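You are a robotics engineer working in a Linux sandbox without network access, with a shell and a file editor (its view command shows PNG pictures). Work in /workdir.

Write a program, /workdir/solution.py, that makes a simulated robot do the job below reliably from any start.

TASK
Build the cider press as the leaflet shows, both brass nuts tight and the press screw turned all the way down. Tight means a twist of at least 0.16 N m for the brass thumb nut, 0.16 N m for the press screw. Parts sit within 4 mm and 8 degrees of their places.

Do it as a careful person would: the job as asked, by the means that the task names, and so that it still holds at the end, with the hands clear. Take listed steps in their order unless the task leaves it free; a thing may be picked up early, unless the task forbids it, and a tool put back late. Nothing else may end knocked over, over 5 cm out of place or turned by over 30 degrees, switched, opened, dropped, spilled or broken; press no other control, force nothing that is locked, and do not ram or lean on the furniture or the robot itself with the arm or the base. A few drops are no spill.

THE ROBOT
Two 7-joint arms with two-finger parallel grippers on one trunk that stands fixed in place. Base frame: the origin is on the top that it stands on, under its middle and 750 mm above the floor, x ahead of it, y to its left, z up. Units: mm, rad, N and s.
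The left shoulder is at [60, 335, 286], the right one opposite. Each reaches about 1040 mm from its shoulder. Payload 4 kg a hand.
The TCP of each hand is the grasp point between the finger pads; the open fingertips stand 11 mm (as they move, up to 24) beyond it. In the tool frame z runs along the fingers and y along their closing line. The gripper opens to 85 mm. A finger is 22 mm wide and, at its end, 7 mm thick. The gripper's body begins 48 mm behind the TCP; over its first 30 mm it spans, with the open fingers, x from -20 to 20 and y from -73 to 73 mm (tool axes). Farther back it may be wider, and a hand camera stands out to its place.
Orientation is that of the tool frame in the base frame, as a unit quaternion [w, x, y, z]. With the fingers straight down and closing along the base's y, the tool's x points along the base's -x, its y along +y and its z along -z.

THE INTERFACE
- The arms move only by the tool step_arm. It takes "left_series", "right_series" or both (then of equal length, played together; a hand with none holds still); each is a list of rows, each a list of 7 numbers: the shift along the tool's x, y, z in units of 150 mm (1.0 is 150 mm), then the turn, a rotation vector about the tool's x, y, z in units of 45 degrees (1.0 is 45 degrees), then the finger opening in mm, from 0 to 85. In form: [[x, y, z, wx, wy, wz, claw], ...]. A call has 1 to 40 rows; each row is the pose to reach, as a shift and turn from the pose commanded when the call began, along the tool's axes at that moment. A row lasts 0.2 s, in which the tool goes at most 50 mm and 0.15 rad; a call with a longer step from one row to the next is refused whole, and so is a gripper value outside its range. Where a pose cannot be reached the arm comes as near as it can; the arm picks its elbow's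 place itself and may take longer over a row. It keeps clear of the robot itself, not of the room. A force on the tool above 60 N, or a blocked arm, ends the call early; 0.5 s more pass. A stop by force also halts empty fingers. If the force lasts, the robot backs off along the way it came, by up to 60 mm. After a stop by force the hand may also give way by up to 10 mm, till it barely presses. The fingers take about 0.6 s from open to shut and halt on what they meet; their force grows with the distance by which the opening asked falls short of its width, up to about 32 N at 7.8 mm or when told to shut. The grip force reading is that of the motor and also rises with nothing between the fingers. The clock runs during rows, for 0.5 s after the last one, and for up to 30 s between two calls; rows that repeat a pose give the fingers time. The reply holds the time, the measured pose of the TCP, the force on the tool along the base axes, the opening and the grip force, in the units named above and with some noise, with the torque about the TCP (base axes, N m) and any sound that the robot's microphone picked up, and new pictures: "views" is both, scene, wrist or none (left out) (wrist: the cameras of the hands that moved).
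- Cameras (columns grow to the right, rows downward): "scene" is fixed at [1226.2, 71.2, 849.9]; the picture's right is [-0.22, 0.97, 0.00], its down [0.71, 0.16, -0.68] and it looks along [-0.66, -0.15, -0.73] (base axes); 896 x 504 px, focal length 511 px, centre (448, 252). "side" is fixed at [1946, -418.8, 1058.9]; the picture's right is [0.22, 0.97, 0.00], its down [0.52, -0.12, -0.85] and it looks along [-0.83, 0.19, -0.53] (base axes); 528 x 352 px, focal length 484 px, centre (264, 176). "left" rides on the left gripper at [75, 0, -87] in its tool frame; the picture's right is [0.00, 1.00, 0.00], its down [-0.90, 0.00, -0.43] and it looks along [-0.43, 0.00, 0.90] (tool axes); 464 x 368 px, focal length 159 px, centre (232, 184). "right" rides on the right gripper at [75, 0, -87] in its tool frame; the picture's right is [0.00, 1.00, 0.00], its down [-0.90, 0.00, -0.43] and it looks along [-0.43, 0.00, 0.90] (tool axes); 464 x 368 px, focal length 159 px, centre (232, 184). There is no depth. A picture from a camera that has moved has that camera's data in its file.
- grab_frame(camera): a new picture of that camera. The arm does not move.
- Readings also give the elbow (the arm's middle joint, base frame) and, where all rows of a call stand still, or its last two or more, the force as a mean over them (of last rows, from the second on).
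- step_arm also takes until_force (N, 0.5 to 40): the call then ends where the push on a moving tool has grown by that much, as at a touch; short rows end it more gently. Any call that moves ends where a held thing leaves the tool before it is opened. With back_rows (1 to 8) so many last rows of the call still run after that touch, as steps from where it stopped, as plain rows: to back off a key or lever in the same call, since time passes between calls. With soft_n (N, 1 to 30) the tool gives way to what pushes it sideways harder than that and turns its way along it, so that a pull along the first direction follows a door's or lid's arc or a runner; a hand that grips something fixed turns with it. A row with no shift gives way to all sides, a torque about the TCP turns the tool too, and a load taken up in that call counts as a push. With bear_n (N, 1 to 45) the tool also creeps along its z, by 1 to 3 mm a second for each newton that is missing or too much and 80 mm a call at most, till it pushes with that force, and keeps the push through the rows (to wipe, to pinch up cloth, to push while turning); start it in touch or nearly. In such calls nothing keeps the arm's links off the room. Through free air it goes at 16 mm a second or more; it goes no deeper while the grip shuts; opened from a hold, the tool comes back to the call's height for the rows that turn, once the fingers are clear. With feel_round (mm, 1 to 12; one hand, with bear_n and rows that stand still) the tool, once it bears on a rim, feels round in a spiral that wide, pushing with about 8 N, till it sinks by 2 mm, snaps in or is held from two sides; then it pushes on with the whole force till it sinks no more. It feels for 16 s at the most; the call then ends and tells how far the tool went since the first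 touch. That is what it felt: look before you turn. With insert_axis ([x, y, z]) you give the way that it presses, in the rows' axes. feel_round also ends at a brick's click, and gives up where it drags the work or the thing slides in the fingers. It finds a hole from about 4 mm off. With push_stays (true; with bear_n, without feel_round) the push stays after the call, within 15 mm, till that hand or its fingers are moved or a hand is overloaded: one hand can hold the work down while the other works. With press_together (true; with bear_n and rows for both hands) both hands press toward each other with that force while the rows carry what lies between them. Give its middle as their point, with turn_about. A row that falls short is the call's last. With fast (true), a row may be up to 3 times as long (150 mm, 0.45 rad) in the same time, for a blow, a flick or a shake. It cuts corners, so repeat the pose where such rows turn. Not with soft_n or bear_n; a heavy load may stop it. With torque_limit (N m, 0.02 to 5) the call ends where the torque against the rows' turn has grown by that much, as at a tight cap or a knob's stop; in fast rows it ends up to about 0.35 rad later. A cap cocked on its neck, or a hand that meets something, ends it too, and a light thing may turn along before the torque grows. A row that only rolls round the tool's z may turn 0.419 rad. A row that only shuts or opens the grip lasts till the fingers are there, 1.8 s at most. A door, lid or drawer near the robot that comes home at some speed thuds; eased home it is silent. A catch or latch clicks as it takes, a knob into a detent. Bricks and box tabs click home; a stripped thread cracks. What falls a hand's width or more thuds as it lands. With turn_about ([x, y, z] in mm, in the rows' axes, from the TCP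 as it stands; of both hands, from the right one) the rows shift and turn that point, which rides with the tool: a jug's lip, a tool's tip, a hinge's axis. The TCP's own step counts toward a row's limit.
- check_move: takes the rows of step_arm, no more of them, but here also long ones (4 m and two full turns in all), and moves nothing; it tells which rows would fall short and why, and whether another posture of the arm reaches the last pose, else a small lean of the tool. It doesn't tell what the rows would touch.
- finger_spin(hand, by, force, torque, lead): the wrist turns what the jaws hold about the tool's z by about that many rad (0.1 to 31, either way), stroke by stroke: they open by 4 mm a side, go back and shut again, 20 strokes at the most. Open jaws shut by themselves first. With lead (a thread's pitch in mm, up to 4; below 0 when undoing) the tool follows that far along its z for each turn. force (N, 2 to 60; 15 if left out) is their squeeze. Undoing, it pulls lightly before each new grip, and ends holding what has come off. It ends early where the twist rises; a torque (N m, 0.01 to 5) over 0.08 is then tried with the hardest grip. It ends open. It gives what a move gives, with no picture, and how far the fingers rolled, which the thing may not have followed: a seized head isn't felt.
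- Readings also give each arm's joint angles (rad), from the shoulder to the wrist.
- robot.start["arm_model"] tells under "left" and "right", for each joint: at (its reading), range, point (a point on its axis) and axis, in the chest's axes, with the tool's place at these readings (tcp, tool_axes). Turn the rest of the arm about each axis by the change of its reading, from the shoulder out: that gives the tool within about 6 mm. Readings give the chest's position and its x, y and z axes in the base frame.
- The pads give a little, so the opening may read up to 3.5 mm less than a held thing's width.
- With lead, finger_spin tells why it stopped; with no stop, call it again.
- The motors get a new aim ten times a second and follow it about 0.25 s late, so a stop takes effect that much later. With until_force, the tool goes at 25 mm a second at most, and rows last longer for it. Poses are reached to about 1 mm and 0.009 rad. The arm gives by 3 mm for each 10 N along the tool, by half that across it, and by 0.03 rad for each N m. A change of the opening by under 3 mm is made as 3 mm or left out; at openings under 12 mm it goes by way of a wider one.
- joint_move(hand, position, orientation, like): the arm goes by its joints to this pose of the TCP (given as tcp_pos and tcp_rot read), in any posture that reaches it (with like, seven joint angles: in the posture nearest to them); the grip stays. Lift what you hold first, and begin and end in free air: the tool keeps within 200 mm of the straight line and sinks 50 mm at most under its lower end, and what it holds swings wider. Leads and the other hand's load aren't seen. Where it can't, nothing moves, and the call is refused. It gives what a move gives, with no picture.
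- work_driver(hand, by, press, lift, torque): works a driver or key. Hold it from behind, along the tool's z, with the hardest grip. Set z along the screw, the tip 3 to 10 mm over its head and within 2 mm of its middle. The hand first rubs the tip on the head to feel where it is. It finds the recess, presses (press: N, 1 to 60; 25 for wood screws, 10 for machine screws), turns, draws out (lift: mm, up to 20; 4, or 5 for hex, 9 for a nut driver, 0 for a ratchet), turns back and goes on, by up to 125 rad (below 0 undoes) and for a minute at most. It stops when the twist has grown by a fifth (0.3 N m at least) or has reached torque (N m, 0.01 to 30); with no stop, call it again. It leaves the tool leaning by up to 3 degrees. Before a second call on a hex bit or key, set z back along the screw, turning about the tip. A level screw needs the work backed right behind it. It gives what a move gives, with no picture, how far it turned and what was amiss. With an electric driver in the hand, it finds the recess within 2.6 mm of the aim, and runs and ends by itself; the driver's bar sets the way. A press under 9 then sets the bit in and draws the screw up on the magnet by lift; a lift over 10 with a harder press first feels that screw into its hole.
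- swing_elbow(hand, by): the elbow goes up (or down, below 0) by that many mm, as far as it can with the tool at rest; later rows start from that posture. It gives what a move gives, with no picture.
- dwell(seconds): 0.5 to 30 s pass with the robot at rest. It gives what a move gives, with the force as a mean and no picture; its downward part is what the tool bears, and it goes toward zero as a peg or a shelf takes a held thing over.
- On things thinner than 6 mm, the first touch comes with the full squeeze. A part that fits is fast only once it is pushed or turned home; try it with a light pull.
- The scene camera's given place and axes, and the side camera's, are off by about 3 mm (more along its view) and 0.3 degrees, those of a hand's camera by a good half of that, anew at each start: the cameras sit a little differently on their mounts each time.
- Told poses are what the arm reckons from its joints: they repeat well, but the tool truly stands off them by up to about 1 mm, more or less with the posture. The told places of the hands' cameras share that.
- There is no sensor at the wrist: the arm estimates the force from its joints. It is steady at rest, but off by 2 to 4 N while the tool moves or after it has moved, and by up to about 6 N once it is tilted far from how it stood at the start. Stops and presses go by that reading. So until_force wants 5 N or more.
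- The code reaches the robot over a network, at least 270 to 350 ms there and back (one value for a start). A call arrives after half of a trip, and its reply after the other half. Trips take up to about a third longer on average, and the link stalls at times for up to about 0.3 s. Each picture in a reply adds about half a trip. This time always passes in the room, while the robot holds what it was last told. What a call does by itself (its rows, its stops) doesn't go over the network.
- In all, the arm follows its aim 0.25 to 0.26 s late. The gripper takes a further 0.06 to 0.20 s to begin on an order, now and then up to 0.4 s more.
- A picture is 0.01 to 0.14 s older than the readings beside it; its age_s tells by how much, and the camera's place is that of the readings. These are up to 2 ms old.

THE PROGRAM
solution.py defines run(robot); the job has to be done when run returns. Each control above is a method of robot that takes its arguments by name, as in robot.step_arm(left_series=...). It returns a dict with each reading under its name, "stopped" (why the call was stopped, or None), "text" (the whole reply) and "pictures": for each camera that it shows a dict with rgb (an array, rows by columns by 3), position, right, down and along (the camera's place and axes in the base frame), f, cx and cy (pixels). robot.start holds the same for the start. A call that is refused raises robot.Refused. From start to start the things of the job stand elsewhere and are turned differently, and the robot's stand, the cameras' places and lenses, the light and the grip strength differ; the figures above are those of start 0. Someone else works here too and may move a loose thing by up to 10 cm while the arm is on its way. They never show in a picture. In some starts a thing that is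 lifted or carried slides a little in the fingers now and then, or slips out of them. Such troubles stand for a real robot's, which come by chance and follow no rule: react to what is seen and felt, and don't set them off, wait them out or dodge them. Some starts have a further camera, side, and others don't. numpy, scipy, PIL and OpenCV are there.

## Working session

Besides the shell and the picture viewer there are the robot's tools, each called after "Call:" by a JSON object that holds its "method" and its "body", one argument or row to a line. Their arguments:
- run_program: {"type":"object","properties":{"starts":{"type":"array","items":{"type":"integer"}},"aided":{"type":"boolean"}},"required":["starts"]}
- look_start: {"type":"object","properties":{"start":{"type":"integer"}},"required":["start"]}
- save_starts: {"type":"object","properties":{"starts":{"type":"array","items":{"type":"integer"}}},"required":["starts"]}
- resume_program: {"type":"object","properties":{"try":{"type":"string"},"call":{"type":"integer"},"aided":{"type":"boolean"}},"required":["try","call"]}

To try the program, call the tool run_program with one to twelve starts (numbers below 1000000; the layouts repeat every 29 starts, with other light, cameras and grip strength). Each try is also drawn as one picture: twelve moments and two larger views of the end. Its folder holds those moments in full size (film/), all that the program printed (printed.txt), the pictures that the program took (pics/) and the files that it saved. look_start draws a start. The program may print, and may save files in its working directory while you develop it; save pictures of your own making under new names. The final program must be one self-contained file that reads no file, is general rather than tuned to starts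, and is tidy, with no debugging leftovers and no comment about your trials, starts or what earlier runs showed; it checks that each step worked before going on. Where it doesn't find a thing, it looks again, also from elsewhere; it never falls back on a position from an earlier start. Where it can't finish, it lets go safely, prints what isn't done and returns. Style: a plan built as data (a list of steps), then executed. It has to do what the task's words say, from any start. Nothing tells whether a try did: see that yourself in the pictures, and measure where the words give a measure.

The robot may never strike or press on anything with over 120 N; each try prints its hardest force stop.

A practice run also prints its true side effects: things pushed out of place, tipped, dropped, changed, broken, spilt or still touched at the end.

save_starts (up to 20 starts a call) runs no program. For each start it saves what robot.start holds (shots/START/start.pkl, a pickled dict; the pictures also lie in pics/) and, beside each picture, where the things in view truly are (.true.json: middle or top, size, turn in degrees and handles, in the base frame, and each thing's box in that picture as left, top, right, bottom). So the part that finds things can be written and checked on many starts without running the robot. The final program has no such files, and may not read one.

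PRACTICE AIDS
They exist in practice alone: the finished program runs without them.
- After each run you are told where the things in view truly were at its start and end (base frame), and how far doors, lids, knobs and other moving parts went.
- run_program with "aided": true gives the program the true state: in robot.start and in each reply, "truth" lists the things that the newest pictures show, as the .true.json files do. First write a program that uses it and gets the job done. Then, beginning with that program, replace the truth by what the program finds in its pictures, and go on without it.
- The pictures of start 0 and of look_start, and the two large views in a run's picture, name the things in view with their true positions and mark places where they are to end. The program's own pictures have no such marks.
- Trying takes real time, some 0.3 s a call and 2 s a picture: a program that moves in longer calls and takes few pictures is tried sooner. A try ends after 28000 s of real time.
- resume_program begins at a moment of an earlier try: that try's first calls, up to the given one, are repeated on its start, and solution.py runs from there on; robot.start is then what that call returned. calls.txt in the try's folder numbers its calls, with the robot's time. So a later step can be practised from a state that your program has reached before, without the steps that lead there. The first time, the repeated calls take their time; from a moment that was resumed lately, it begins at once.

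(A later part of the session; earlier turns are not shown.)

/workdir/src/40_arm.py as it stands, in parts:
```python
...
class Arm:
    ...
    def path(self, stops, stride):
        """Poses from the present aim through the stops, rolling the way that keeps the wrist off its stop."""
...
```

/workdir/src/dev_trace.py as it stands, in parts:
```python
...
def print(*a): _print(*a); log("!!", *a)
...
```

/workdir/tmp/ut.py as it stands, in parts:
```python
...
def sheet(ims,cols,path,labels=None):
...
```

Call:
{"method": "run_program", "body": {
  "starts": [0,7,2,4,1]
}}

```text
start 0: the program ran to its end; ended at 1366 s after 366 calls; force stops 0; side effects: cp screw is still touched; picture: runs/021_start0/film.png
truly, at the start (base frame, mm): oak stave middle [283.0, -304.0, 53.0], turned 45.0 degrees; oak stave middle [313.0, -274.0, 53.0], turned 45.0 degrees; oak stave middle [342.0, -245.0, 53.0], turned 45.0 degrees; oak stave middle [372.0, -215.0, 53.0], turned 45.0 degrees; oak stave middle [241.0, -262.0, 53.0], turned 45.0 degrees; oak stave middle [270.0, -232.0, 53.0], turned 45.0 degrees; oak stave middle [300.0, -202.0, 53.0], turned 45.0 degrees; oak stave middle [330.0, -172.0, 53.0], turned 45.0 degrees; oak stave middle [198.0, -219.0, 53.0], turned 45.0 degrees; oak stave middle [228.0, -189.0, 53.0], turned 45.0 degrees; oak stave middle [257.0, -160.0, 53.0], turned 45.0 degrees; oak stave middle [287.0, -130.0, 53.0], turned 45.0 degrees; iron hoop middle [635.0, 235.0, 17.0], turned 45.0 degrees; oak plunger middle [322.0, -60.0, 53.0], turned 45.0 degrees; thrust cap middle [792.0, 101.0, 17.0], turned 62.0 degrees; press beam middle [716.0, 154.0, 18.0], turned 45.0 degrees
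truly, at the end (base frame, mm): oak stave middle [511.0, -36.0, 71.0], turned -60.0 degrees; oak stave middle [439.0, 37.0, 71.0], turned 150.0 degrees; oak stave middle [458.0, -35.0, 71.0], turned 60.0 degrees; oak stave middle [511.0, 57.0, 71.0], turned 60.0 degrees; oak stave middle [530.0, -15.0, 71.0], turned 150.0 degrees; oak stave middle [432.0, 10.0, 71.0], turned 0.0 degrees; oak stave middle [485.0, 64.0, 71.0], turned 90.0 degrees; oak stave middle [530.0, 37.0, 71.0], turned 30.0 degrees; oak stave middle [537.0, 11.0, 71.0], turned 180.0 degrees; oak stave middle [485.0, -43.0, 71.0], turned 90.0 degrees; oak stave middle [458.0, 56.0, 71.0], turned -60.0 degrees; oak stave middle [438.0, -16.0, 71.0], turned 30.0 degrees; iron hoop middle [484.0, 11.0, 100.0], turned 45.0 degrees; oak plunger middle [484.0, 11.0, 86.0], turned 116.0 degrees; thrust cap middle [484.0, 11.0, 128.0], turned 137.0 degrees; press beam middle [484.0, 10.0, 160.0], turned -135.0 degrees
put the screw into the beam: the left arm was stopped: stopped in row 9 (left hand): the arm was blocked (upper arm on something outside); the commanded pose is now the measured one
put the screw into the beam: it found no way there; nothing moved
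put the screw into the beam: it found no way there; nothing moved
put the screw into the beam: it found no way there; nothing moved
Not done: put the screw into the beam; turn the screw down

start 7: the program ran to its end; ended at 1403 s after 448 calls; force stops 0; side effects: none; picture: runs/021_start7/film.png
truly, at the start (base frame, mm): oak stave middle [283.0, -304.0, 53.0], turned 45.0 degrees; oak stave middle [313.0, -274.0, 53.0], turned 45.0 degrees; oak stave middle [342.0, -245.0, 53.0], turned 45.0 degrees; oak stave middle [372.0, -215.0, 53.0], turned 45.0 degrees; oak stave middle [240.0, -262.0, 53.0], turned 45.0 degrees; oak stave middle [270.0, -232.0, 53.0], turned 45.0 degrees; oak stave middle [300.0, -202.0, 53.0], turned 45.0 degrees; oak stave middle [330.0, -173.0, 53.0], turned 45.0 degrees; oak stave middle [198.0, -219.0, 53.0], turned 45.0 degrees; oak stave middle [228.0, -190.0, 53.0], turned 45.0 degrees; oak stave middle [257.0, -160.0, 53.0], turned 45.0 degrees; oak stave middle [287.0, -130.0, 53.0], turned 45.0 degrees; iron hoop middle [635.0, 235.0, 17.0], turned 45.0 degrees; oak plunger middle [322.0, -60.0, 53.0], turned 45.0 degrees; thrust cap middle [743.0, 41.0, 15.0], turned 42.0 degrees; press beam middle [716.0, 154.0, 18.0], turned 45.0 degrees
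truly, at the end (base frame, mm): oak stave middle [511.0, -35.0, 71.0], turned 120.0 degrees; oak stave middle [439.0, 37.0, 71.0], turned -31.0 degrees; oak stave middle [458.0, -35.0, 71.0], turned 60.0 degrees; oak stave middle [511.0, 56.0, 71.0], turned 60.0 degrees; oak stave middle [530.0, -16.0, 71.0], turned -30.0 degrees; oak stave middle [431.0, 11.0, 71.0], turned 0.0 degrees; oak stave middle [485.0, 64.0, 71.0], turned 90.0 degrees; oak stave middle [531.0, 36.0, 71.0], turned 30.0 degrees; oak stave middle [538.0, 10.0, 71.0], turned 180.0 degrees; oak stave middle [484.0, -42.0, 71.0], turned 90.0 degrees; oak stave middle [459.0, 56.0, 71.0], turned -60.0 degrees; oak stave middle [438.0, -16.0, 71.0], turned 30.0 degrees; iron hoop middle [485.0, 10.0, 100.0], turned 45.0 degrees; oak plunger middle [486.0, 11.0, 86.0], turned 115.0 degrees; thrust cap middle [486.0, 11.0, 128.0], turned 147.0 degrees; press beam middle [485.0, 11.0, 160.0], turned -135.0 degrees
put nut 2 on its post: the nut is not on its seat
put nut 2 on its post: no nut was found
put nut 2 on its post: the nut is no longer where it was
put nut 2 on its post: no nut was found
Not done: put nut 2 on its post; tighten nut 2

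start 2: the program ran to its end; ended at 1505 s after 351 calls; force stops 0; side effects: none; picture: runs/021_start2/film.png
truly, at the start (base frame, mm): oak stave middle [283.0, -304.0, 53.0], turned 45.0 degrees; oak stave middle [313.0, -274.0, 53.0], turned 45.0 degrees; oak stave middle [342.0, -245.0, 53.0], turned 45.0 degrees; oak stave middle [372.0, -215.0, 53.0], turned 45.0 degrees; oak stave middle [241.0, -262.0, 53.0], turned 45.0 degrees; oak stave middle [270.0, -232.0, 53.0], turned 45.0 degrees; oak stave middle [300.0, -202.0, 53.0], turned 45.0 degrees; oak stave middle [330.0, -172.0, 53.0], turned 45.0 degrees; oak stave middle [198.0, -219.0, 53.0], turned 45.0 degrees; oak stave middle [228.0, -189.0, 53.0], turned 45.0 degrees; oak stave middle [257.0, -160.0, 53.0], turned 45.0 degrees; oak stave middle [287.0, -130.0, 53.0], turned 45.0 degrees; iron hoop middle [635.0, 235.0, 17.0], turned 45.0 degrees; oak plunger middle [322.0, -60.0, 53.0], turned 45.0 degrees; thrust cap middle [674.0, -33.0, 14.0], turned -143.0 degrees; press beam middle [716.0, 154.0, 18.0], turned 45.0 degrees
truly, at the end (base frame, mm): oak stave middle [511.0, -36.0, 71.0], turned 120.0 degrees; oak stave middle [438.0, 38.0, 71.0], turned -30.0 degrees; oak stave middle [458.0, -36.0, 71.0], turned 60.0 degrees; oak stave middle [511.0, 57.0, 71.0], turned 60.0 degrees; oak stave middle [530.0, -16.0, 71.0], turned 150.0 degrees; oak stave middle [432.0, 10.0, 71.0], turned 0.0 degrees; oak stave middle [485.0, 63.0, 71.0], turned 90.0 degrees; oak stave middle [530.0, 37.0, 71.0], turned 30.0 degrees; oak stave middle [537.0, 11.0, 71.0], turned 0.0 degrees; oak stave middle [484.0, -43.0, 71.0], turned 90.0 degrees; oak stave middle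 [458.0, 56.0, 71.0], turned 120.0 degrees; oak stave middle [438.0, -16.0, 71.0], turned 30.0 degrees; iron hoop middle [485.0, 10.0, 100.0], turned 45.0 degrees; oak plunger middle [485.0, 10.0, 86.0], turned 140.0 degrees; thrust cap middle [485.0, 10.0, 128.0], turned -159.0 degrees; press beam middle [484.0, 11.0, 159.0], turned 45.0 degrees
The press is built.

start 4: the program ran to its end; ended at 948 s after 352 calls; force stops 0; side effects: none; picture: runs/021_start4/film.png
truly, at the start (base frame, mm): oak stave middle [283.0, -304.0, 53.0], turned 45.0 degrees; oak stave middle [313.0, -274.0, 53.0], turned 45.0 degrees; oak stave middle [342.0, -245.0, 53.0], turned 45.0 degrees; oak stave middle [372.0, -215.0, 53.0], turned 45.0 degrees; oak stave middle [241.0, -262.0, 53.0], turned 45.0 degrees; oak stave middle [270.0, -232.0, 53.0], turned 45.0 degrees; oak stave middle [300.0, -202.0, 53.0], turned 45.0 degrees; oak stave middle [330.0, -172.0, 53.0], turned 45.0 degrees; oak stave middle [198.0, -219.0, 53.0], turned 45.0 degrees; oak stave middle [228.0, -189.0, 53.0], turned 45.0 degrees; oak stave middle [257.0, -160.0, 53.0], turned 45.0 degrees; oak stave middle [287.0, -130.0, 53.0], turned 45.0 degrees; iron hoop middle [635.0, 235.0, 17.0], turned 45.0 degrees; oak plunger middle [322.0, -60.0, 53.0], turned 45.0 degrees; thrust cap middle [677.0, 29.0, 17.0], turned -41.0 degrees; press beam middle [716.0, 154.0, 18.0], turned 45.0 degrees
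truly, at the end (base frame, mm): oak stave middle [484.0, -42.0, 71.0], turned -90.0 degrees; oak stave middle [458.0, 57.0, 71.0], turned -60.0 degrees; oak stave middle [439.0, -16.0, 71.0], turned 30.0 degrees; oak stave middle [511.0, 57.0, 71.0], turned 60.0 degrees; oak stave middle [511.0, -35.0, 71.0], turned 120.0 degrees; oak stave middle [438.0, 38.0, 71.0], turned 150.0 degrees; oak stave middle [458.0, -35.0, 71.0], turned 60.0 degrees; oak stave middle [531.0, 37.0, 71.0], turned 30.0 degrees; oak stave middle [340.0, -122.0, 24.0], turned 102.0 degrees; oak stave middle [432.0, 11.0, 71.0], turned 0.0 degrees; oak stave middle [484.0, 64.0, 71.0], turned 90.0 degrees; oak stave middle [381.0, -165.0, 14.0], turned -116.0 degrees; iron hoop middle [635.0, 235.0, 17.0], turned 45.0 degrees; oak plunger middle [322.0, -60.0, 53.0], turned 45.0 degrees; thrust cap middle [677.0, 29.0, 17.0], turned -41.0 degrees; press beam middle [716.0, 154.0, 18.0], turned 45.0 degrees
set stave 3: the stave slipped out of the fingers
set stave 11: the stave slipped out of the fingers
set stave 11: there is no way to take the stave
set stave 11: the stave is no longer where it was
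set stave 11: the stave is no longer where it was
Not done: set stave 11; set stave 12

start 1: the program ran to its end; ended at 1819 s after 471 calls; force stops 0; side effects: none; picture: runs/021_start1/film.png
truly, at the start (base frame, mm): oak stave middle [283.0, -233.0, 53.0], turned 45.0 degrees; oak stave middle [313.0, -204.0, 53.0], turned 45.0 degrees; oak stave middle [342.0, -174.0, 53.0], turned 45.0 degrees; oak stave middle [372.0, -144.0, 53.0], turned 45.0 degrees; oak stave middle [240.0, -191.0, 53.0], turned 45.0 degrees; oak stave middle [270.0, -161.0, 53.0], turned 45.0 degrees; oak stave middle [300.0, -132.0, 53.0], turned 45.0 degrees; oak stave middle [330.0, -102.0, 53.0], turned 45.0 degrees; oak stave middle [198.0, -148.0, 53.0], turned 45.0 degrees; oak stave middle [228.0, -119.0, 53.0], turned 45.0 degrees; oak stave middle [257.0, -89.0, 53.0], turned 45.0 degrees; oak stave middle [287.0, -59.0, 53.0], turned 45.0 degrees; iron hoop middle [635.0, 305.0, 17.0], turned 45.0 degrees; oak plunger middle [322.0, 11.0, 53.0], turned 45.0 degrees; thrust cap middle [693.0, 120.0, 17.0], turned 45.0 degrees; press beam middle [716.0, 225.0, 18.0], turned 45.0 degrees
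truly, at the end (base frame, mm): oak stave middle [510.0, 35.0, 71.0], turned 121.0 degrees; oak stave middle [438.0, 107.0, 71.0], turned 151.0 degrees; oak stave middle [457.0, 35.0, 71.0], turned 61.0 degrees; oak stave middle [509.0, 127.0, 71.0], turned 61.0 degrees; oak stave middle [530.0, 55.0, 71.0], turned 151.0 degrees; oak stave middle [529.0, 108.0, 71.0], turned 31.0 degrees; oak stave middle [536.0, 82.0, 71.0], turned 1.0 degrees; oak stave middle [484.0, 28.0, 71.0], turned 91.0 degrees; oak stave middle [457.0, 127.0, 71.0], turned 121.0 degrees; oak stave middle [438.0, 55.0, 71.0], turned 31.0 degrees; iron hoop middle [483.0, 82.0, 100.0], turned 45.0 degrees; oak plunger middle [484.0, 83.0, 86.0], turned 60.0 degrees; thrust cap middle [484.0, 83.0, 128.0], turned -15.0 degrees; press beam middle [484.0, 82.0, 160.0], turned -135.0 degrees; brass thumb nut middle [544.0, 143.0, 173.0], turned 7.0 degrees; brass thumb nut middle [423.0, 20.0, 173.0], turned 150.0 degrees
put the plunger in: the plunger is no longer where it was
put the plunger in: the plunger is no longer where it was
put nut 2 on its post: no nut was found
The press is built.
```

```bash
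cd /workdir; sort -n tmp/mem.txt | tail -1; tail -qn2 runs/021_*/log.txt
sed -n '/== put the hoop/,$p' runs/021_start2/log.txt | grep -v "locate search" | cut -c1-190
```

```text
1615
END #361 1824s
cpu 100s mem 288 MB
END #471 2661s
cpu 123s mem 380 MB
END #351 2414s
cpu 94s mem 392 MB
END #352 1063s
cpu 113s mem 288 MB
END #448 1770s
cpu 136s mem 386 MB
== put the hoop over the posts  #190 665s
  locate examine 2 hoop(265.5,53.6,17.0 t0 a50 y0.4) 0.60 col 0.34 1.5s
  plan left w6 tip [ -0.  -63.5   6. ] lean 0/0 ease 1.00/1.00 -> hoop(0.0,0.0,120.0 t0 a0 y0.0) 1.4s
  take_hold hoop sup 0.69 d [-0.36  0.11 -0.  ] [-0.   -0.    0.01] 1
  width 5.9
  see_load hoop sup 0.35 d [-0.1   0.19  0.01] [-0.01 -2.01  0.01] 1
  sieve [-0.12  0.31 -0.5 ]
  feel free [  1.02   0.55 108.63] left 1.5 F [-1.1, 1.9, 0.1]
  see_seated hoop sup 0.62 d [-0.03 -0.05  0.  ] [0.81 0.29 0.66] 1
== put the plunger in  #206 724s
  locate examine 2 plunger(-164.5,65.9,21.0 t0 a-104 y10.0) 0.44 col 0.81 4.0s
  plan left w30 tip [-0.  0. 57.] lean 0/0 ease 1.00/1.00 -> plunger(0.0,0.0,54.0 t0 a0 y105.0) 0.2s
  take_hold plunger sup 0.45 d [ 0.52 -0.28  0.  ] [0. 0. 0.] 1
  width 29.7
  see_load plunger sup 0.44 d [ 0.24 -0.01 -0.  ] [ 0.   -0.44  0.  ] 1
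  sieve None
  feel touch [ 0.68 -0.52 41.81] left 4.8 F [0.5, 1.9, 1.2]
  see_seated plunger sup 0.49 d [-0.22 -0.01  0.  ] [ 0.02  0.17 -0.  ] 1
== put the cap on the plunger  #222 774s
  locate examine 2 nut(102.4,-165.8,16.2 t23 a-89 y-90.0) 0.39 col 0.66 0.5s
  locate examine 2 cap(102.4,-165.2,12.8 t23 a-92 y-90.0) 0.60 col 0.62 0.4s
  plan right w32 tip [1.14 0.66 4.38] lean 12/20 ease 1.00/1.00 -> cap(0.0,0.0,128.0 t0 a0 y-105.0) 0.6s
  take_hold cap sup 0.65 d [-0.72 -0.43  0.09] [ 0.   -0.12 -0.59] 1
  width 31.5
  see_load cap sup 0.39 d [-0.19  0.03 -0.  ] [-0.  -0.1  0. ] 1
  see_guide plunger sup 0.28 d [-0.02 -0.84  0.  ] [ 0. -0. -0.] 1
  feel touch [ -0.22  -0.16 119.4 ] left 4.4 F [-0.2, 0.9, 0.8]
  see_seated cap sup 0.70 d [ 0.03 -0.26 -0.  ] [0.01 0.01 0.  ] 1
== put the beam on the posts  #239 825s
  locate examine 2 beam(265.5,-60.4,18.0 t0 a-4 y0.4) 0.67 col 0.60 1.1s
  plan left w34 tip [ 0.  -0.   2.5] lean 0/0 ease 0.66/1.00 -> beam(0.0,0.0,160.0 t0 a0 y0.0) 0.1s
  take_hold beam sup 0.72 d [ 0.21 -0.2   0.  ] [-0.    0.    0.04] 1
  width 33.9
  see_load beam sup 0.54 d [-0.23 -0.33 -0.  ] [-0.    0.19 -0.45] 1
  see_guide hoop sup 0.55 d [ 0.48  0.29 -0.  ] [0. 0. 0.] 1
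  feel touch [ -0.01   0.24 150.9 ] left 4.9 F [0.7, 2.3, -1.2]
  see_seated beam sup 0.57 d [-0.1   0.75 -0.  ] [0.02 0.06 0.4 ] 1
== put nut 1 on its post  #256 882s
    off [-0.31 -1.87 -0.88] [4.95 1.88 2.54] [ 0.07  1.1  -0.18  0.9   0.28  0.81  1.29]
  locate examine 2 nut(375.5,-116.5,19.0 t0 a-95 y-120.0) 0.58 col 0.56 0.7s
  locate examine 2 cap(375.5,-115.5,17.1 t16 a-146 y-150.0) 0.39 col 0.51 0.4s
  plan none 0.0s 24
  plan left w28 tip [6.47 3.74 9.06] lean 30/30 ease 1.00/1.00 -> nut(210.0,-10.0,19.0 t0 a0 y-150.0) 1.0s
  take_hold nut sup 0.65 d [-0.13  0.31 -0.08] [ 0.  0. -0.] 1
  width 28.0
  see_load nut sup 0.59 d [-0.23 -0.09 -0.02] [ 0.   -0.16  0.  ] 1
  feel touch [210.25 -10.66   9.1 ] left 5.1 F [1.1, 2.5, 0.3]
  locate examine 2 nut(210.5,-10.9,19.0 t0 a-15 y0.0) 0.56 col 0.86 0.6s
  locate examine 2 cap(210.2,-9.9,15.2 t15 a-39 y-60.0) 0.45 col 0.73 0.4s
  plan left w28 tip [-0.   0.   3.5] lean 0/0 ease 1.00/1.00 -> nut(-86.0,0.0,184.0 t0 a0 y-15.0) 0.0s
  take_hold nut sup 0.73 d [-0.3   0.17  0.  ] [-0.  0. -0.] 1
  width 29.7
  see_load nut sup 0.44 d [ 0.38 -0.07 -0.  ] [-0.    0.11 -0.  ] 1
  see_guide beam sup 0.36 d [-0.27  0.46  0.  ] [-0.  -0.   0.6] 1
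  feel touch [-86.28   0.01 173.  ] left 4.0 F [0.0, 1.0, 2.3]
  see_seated nut sup 0.51 d [0.07 0.74 0.  ] [-0.    0.03  0.  ] 1
== tighten nut 1  #287 980s
  plan left w28 tip [ 0.  -0.   3.5] lean 0/0 ease 1.00/1.00 -> nut(-86.3,-0.4,184.0 t0 a154 y-14.4) 0.0s
  take_hold nut sup 0.62 d [ 1.42 -1.48  0.  ] [-0.  0.  0.] 1
  width 29.7
  feel touch [-84.24   0.19 201.  ] left 4.1 F [-0.2, 0.4, 2.5]
   #293 finger_spin t=914.0 fingers rolled: 17.279 | strokes: 6
   #294 finger_spin t=986.2 fingers rolled: 15.708 | strokes: 6
   #295 finger_spin t=1024.4 fingers rolled: 4.503 | strokes: 4 | stopped: the twist at the wrist rose to the torque asked for
  see_seated nut sup 0.44 d [-0.95  0.45 -0.  ] [-0.01  0.01  0.  ] 1
== put nut 2 on its post  #297 1448s
  locate examine 2 nut(217.2,-126.7,19.0 t0 a31 y89.9) 0.64 col 0.60 0.7s
  locate examine 2 cap(216.1,-124.4,20.4 t21 a-131 y-119.9) 0.30 col 0.51 0.4s
  plan left w28 tip [-0.  -0.   3.5] lean 0/0 ease 0.04/1.00 -> nut(86.0,0.0,184.0 t0 a0 y-30.0) 0.0s
  take_hold nut sup 0.60 d [-0.21 -0.59 -0.  ] [ 0.  0. -0.] 1
  width 30.1
  see_load nut sup 0.47 d [-0.37 -0.1  -0.  ] [-0.    0.06 -0.  ] 1
  see_guide beam sup 0.41 d [ 0.02  0.05 -0.  ] [ 0.   -0.    0.14] 1
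    off [-0.47 -0.64 -4.  ] [5.99 3.09 1.7 ] [ 0.48  0.65 -0.01  1.28  0.01  1.21 -0.49]
  feel free [ 86.32   1.1  173.  ] left 4.0 F [-1.3, 2.8, 6.1]
    off [-0.36 -0.5  -3.1 ] [4.65 2.4  3.32] [ 0.48  0.65 -0.01  1.28  0.01  1.21 -0.49]
  see_seated nut sup 0.55 d [0.63 0.47 0.  ] [-0.01 -0.02 -0.  ] 1
== tighten nut 2  #313 1499s
  plan left w28 tip [ 0.  -0.   3.5] lean 0/0 ease 1.00/1.00 -> nut(86.0,0.3,184.0 t0 a-158 y-29.9) 0.0s
  take_hold nut sup 0.54 d [ 0.24 -0.74 -0.  ] [0. 0. 0.] 1
  width 27.6
  feel touch [ 86.59   0.74 200.9 ] left 3.9 F [-1.3, 2.0, -0.4]
   #319 finger_spin t=1143.3 fingers rolled: 16.581 | strokes: 6
   #320 finger_spin t=1215.4 fingers rolled: 15.708 | strokes: 6
   #321 finger_spin t=1255.2 fingers rolled: 5.411 | strokes: 4 | stopped: the twist at the wrist rose to the torque asked for
  see_seated nut sup 0.56 d [-0.48 -0.   -0.  ] [ 0.   -0.01  0.  ] 1
== put the screw into the beam  #323 1946s
  locate examine 2 screw(-148.6,-144.0,32.4 t90 a108 y-162.3) 0.36 col 0.22 1.5s
  plan right w54 tip [ 5.97 -3.45 49.21] lean 40/50 ease 1.00/1.00 -> screw(0.0,0.0,199.0 t0 a0 y90.0) 0.4s
    off [-1.17 -0.4   2.  ] [-4.47  0.16  1.57] [-0.28  0.4   0.09  1.25 -0.04  1.5   1.37]
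  take_hold screw sup 0.45 d [-2.89 -0.99  2.37] [ 0.47 -0.01  0.56] 1
  width 54.9
  see_load screw sup 0.33 d [-0.3  -0.02  0.  ] [ 0.    0.16 -0.  ] 1
  see_guide beam sup 0.30 d [ 0.04 -0.63 -0.  ] [ 0.    0.   -0.28] 1
  feel free [  0.15  -0.04 142.47] left 1.4 F [-1.5, 1.8, 4.9]
  see_seated screw sup 0.46 d [-0.44 -1.19 -0.  ] [ 0.01 -0.01  1.14] 1
  see_seated screw sup 0.43 d [-0.02 -1.41 -0.  ] [  0.02   0.06 -16.64] 1
  see_seated screw sup 0.10 d [0.47 1.53 0.  ] [-0.01  0.01  4.47] 1
== turn the screw down  #340 2000s
  plan right w49 tip [ 0. -0. 46.] lean 0/0 ease 1.00/1.00 -> screw(0.0,-0.6,199.0 t0 a-61 y89.7) 0.0s
  take_hold screw sup 0.57 d [-1.6  -0.26 -0.  ] [ 0.   0.  -1.5] 1
  width 49.3
  feel touch [ -0.38  -1.58 213.  ] left 3.9 F [0.7, 2.4, 0.7]
   #346 finger_spin t=1383.9 fingers rolled: 17.628 | strokes: 6
   #347 finger_spin t=1444.1 fingers rolled: 12.566 | strokes: 5
   #348 finger_spin t=1496.3 fingers rolled: 7.4 | strokes: 5 | stopped: the twist at the wrist rose to the torque asked for
  see_seated screw sup 0.52 d [ 0.65  1.68 -0.  ] [-0.03 -0.02 -0.11] 1
  see_seated screw sup 0.16 d [-2.18  0.84  0.  ] [-0.02 -0.05 -7.04] 1
  see_seated screw sup 0.22 d [-0.37 -0.67  0.  ] [ 0.03 -0.01 10.34] 1
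!! The press is built.
END #351 2414s
cpu 94s mem 392 MB
```

View /workdir/runs/021_start2/film.png

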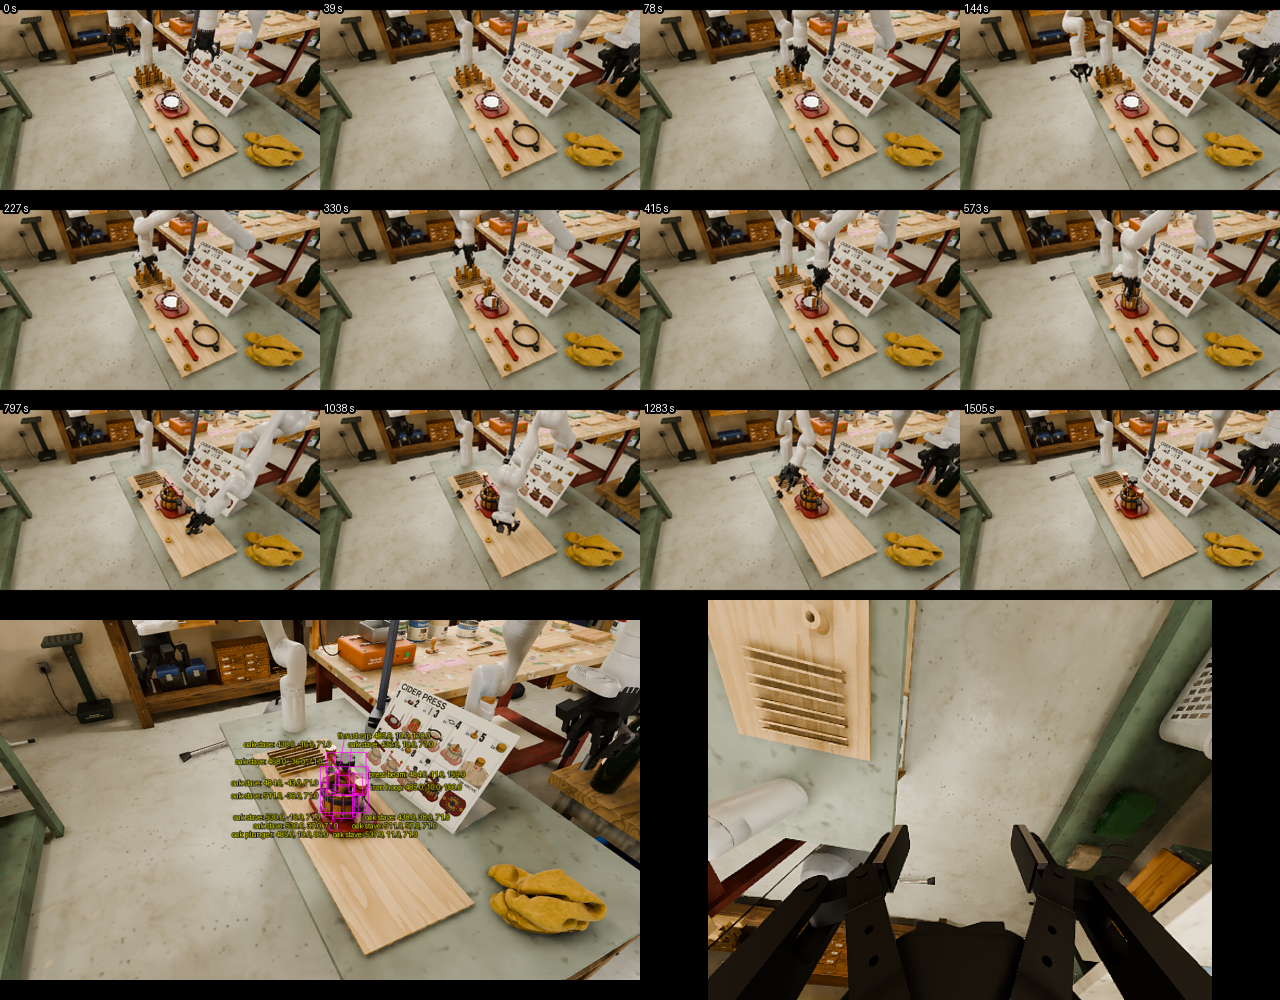

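```bash
cd /workdir && sed -n '/== put the screw/,$p' runs/021_start0/log.txt | cut -c1-250 | head -30; echo ----7; sed -n '/== put nut 2/,$p' runs/021_start7/log.txt | cut -c1-170 | head -42
```

```text
== put the screw into the beam  #340 1763s
  locate examine 2 screw(-182.2,-22.3,34.8 t89 a82 y169.8) 0.51 col 0.39 1.6s
  plan left w54 tip [ 3.51 -2.02 50.17] lean 49/40 ease 1.00/1.00 -> screw(0.0,0.0,199.0 t0 a0 y45.0) 2.2s
  take_hold screw sup 0.49 d [ 1.03 -0.06 -1.17] [-0.89  0.01 -0.78] 1
  width 54.7
   #352 step_arm t=1350.5 the left upper arm leant on something, up to 83 N | hardest press of base, trunk or arm so far: 83 N | stopped in row 9 (left hand): the arm was blocked (upper arm on something outside); the commanded pose is now the measure
!! put the screw into the beam: the left arm was stopped: stopped in row 9 (left hand): the arm was blocked (upper arm on something outside); the commanded pose is now the measured one
   #353 step_arm t=1353.0 the left upper arm leant on something, up to 25 N | hardest press of base, trunk or arm so far: 83 N
   #354 step_arm t=1354.0 hardest press of base, trunk or arm so far: 83 N
!! put the screw into the beam: it found no way there; nothing moved
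   #355 step_arm t=1356.9 hardest press of base, trunk or arm so far: 83 N
   #356 step_arm t=1357.9 hardest press of base, trunk or arm so far: 83 N
!! put the screw into the beam: it found no way there; nothing moved
   #357 step_arm t=1360.1 left hand out of reach, approached as far as the arm can: row 4 (row 4: joint 6, 7 at its end (1 is at the shoulder); short by 8.0 mm and 0.0 rad) | hardest press of base, trunk or arm so far: 83 N
    off [-9.26  5.81 20.45] [-1.02  0.15  0.65] [ 1.44  1.2   2.4   1.04  1.97 -2.06 -3.06]
   #358 step_arm t=1361.1 hardest press of base, trunk or arm so far: 83 N
!! put the screw into the beam: it found no way there; nothing moved
   #359 step_arm t=1363.0 left hand out of reach, approached as far as the arm can: row 3 (row 3: joint 6, 7 at its end (1 is at the shoulder); short by 9.0 mm and 0.017 rad) | hardest press of base, trunk or arm so far: 83 N
    off [-13.05   7.84  26.85] [-3.63  1.31  7.29] [ 1.44  1.17  2.4   1.    1.98 -2.07 -3.06]
   #360 step_arm t=1364.0 hardest press of base, trunk or arm so far: 83 N
   #361 step_arm t=1365.3 hardest press of base, trunk or arm so far: 83 N
!! Not done: put the screw into the beam; turn the screw down
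END #361 1824s
cpu 100s mem 288 MB
----7
== put nut 2 on its post  #297 1379s
  locate examine 2 nut(289.7,-143.1,19.0 t0 a58 y-59.9) 0.48 col 0.70 0.7s
  locate examine 2 cap(291.7,-142.8,17.4 t16 a112 y120.0) 0.39 col 0.61 0.4s
  plan none 0.0s 24
  plan left w28 tip [ 4.38 -0.    6.75] lean 20/20 ease 1.00/1.00 -> nut(210.0,-35.0,19.0 t0 a0 y-15.0) 2.3s
  take_hold nut sup 0.64 d [0.44 0.3  0.16] [ 0.  0. -0.] 1
  width 28.1
  see_load nut sup 0.49 d [-1.21  0.1  -0.01] [-0.   -0.21 -0.  ] 1
    off [ 1.75  0.48 -4.16] [1.79 2.16 2.4 ] [ 0.61  0.92  0.27  1.42  0.15  0.62 -1.1 ]
  feel free [210.14 -35.46   8.51] left 4.5 F [-3.2, -0.9, 5.6]
    off [ 1.26  0.21 -3.1 ] [1.33 1.6  1.78] [ 0.61  0.92  0.27  1.42  0.15  0.62 -1.1 ]
    off [-0.28 -0.07  1.85] [0.55 3.18 1.32] [ 0.64  0.84  0.28  1.44  0.15  0.68 -1.1 ]
    off [-0.34  0.04  1.67] [-2.46 -3.74  1.71] [ 0.47  0.97  0.2   1.12 -0.2   1.06 -1.31]
  locate examine 2 nut(209.5,-35.1,19.0 t0 a-2 y30.1) 0.50 col 0.88 0.6s
  locate examine 2 cap(210.5,-35.0,15.0 t19 a-180 y180.0) 0.48 col 0.73 0.5s
  plan left w28 tip [0.  0.  3.5] lean 0/0 ease 1.00/1.00 -> nut(86.0,0.0,184.0 t0 a0 y-0.0) 0.0s
  take_hold nut sup 0.70 d [0.09 0.56 0.  ] [ 0.  0. -0.] 1
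  width 29.7
  see_load nut sup 0.41 d [-0.91  0.2  -0.  ] [-0.    0.03 -0.  ] 1
  see_guide beam sup 0.63 d [ 0.34 -0.26  0.  ] [ 0.    0.   -1.71] 1
  feel touch [ 86.47  -0.45 171.6 ] left 2.6 F [-2.1, 2.1, 0.9]
    off [-0.87 -2.4   0.29] [-0.   -0.    1.94] [ 0.16  0.76 -0.65  1.24  0.45  1.29  1.84]
  see_seated nut sup 0.58 d [-1.59  3.09 -0.  ] [-0.01  0.02 -0.  ] 1
  see_seated nut sup 0.57 d [-0.25  2.5  -1.71] [-0.04  0.02 -0.  ] 3
  see_seated nut sup 0.56 d [-0.21  2.52 -5.22] [-0.04  0.01  0.  ] 3
  see_seated nut sup 0.25 d [ 0.44  0.41 -2.47] [-0.01  0.    0.  ] 3
  see_seated nut sup 0.20 d [ 1.34 -0.49 -2.42] [-0.01  0.    0.  ] 3
  see_seated nut sup 0.15 d [ 1.13 -0.82 -3.92] [0.01 0.   0.  ] 3
  see_seated nut sup 0.09 d [ 0.37  0.01 -0.35] [ 0.02 -0.01 -0.  ] 3
  see_seated nut sup 0.10 d [ 0.36 -0.22 -0.42] [-0.   -0.02  0.  ] 3
!! put nut 2 on its post: the nut is not on its seat
  locate search 9 nut(-166.4,-51.8,23.7 t97 a90 y-90.1) 0.42 col 0.60 0.9s
  locate search 9 cap(-164.0,-61.1,17.0 t0 a0 y-0.0) 0.00 col 0.00 0.8s
  locate search 9 nut(-24.8,88.9,24.8 t63 a-90 y-90.0) 0.28 col 0.76 1.1s
  locate search 9 cap(-25.0,88.4,25.8 t66 a92 y89.8) 0.33 col 0.72 0.9s
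  locate search 9 nut(-42.1,88.3,24.0 t63 a-91 y-89.9) 0.25 col 0.70 0.9s
  locate search 9 cap(-41.3,90.1,26.5 t58 a91 y90.0) 0.24 col 0.63 0.7s
  locate search 9 nut(107.1,35.3,19.0 t0 a0 y-0.0) 0.00 col 0.00 1.1s
  locate search 9 cap(105.4,33.5,17.0 t0 a0 y-0.0) 0.00 col 0.00 0.9s
  locate search 9 nut(93.2,66.7,19.0 t0 a0 y-0.0) 0.00 col 0.00 1.1s
  locate search 9 cap(94.5,74.3,24.3 t89 a60 y59.9) 0.15 col 0.50 0.9s
  locate search 2 nut(-166.4,-48.3,19.0 t0 a0 y-0.0) 0.00 col 0.00 0.6s
```

```bash
cd /workdir && ls runs/021_start0/film | tr '\n' ' '; python - <<'E'
import sys; sys.path.insert(0,'tmp')
from ut import *
fs=sorted(glob.glob('runs/021_start0/film/*'))
ims=[Image.open(f) for f in fs[-3:]]
print([i.size for i in ims], fs[-3:])
sheet([ims[0].resize((1344,756))],1,'tmp/a.png')
E
```

```text
00_0s.png 01_38s.png 02_64s.png 03_98s.png 04_209s.png 05_303s.png 06_380s.png 07_525s.png 08_733s.png 09_1025s.png 10_1169s.png 11_1366s.png [(640, 400), (640, 400), (640, 400)] ['runs/021_start0/film/09_1025s.png', 'runs/021_start0/film/10_1169s.png', 'runs/021_start0/film/11_1366s.png']
```

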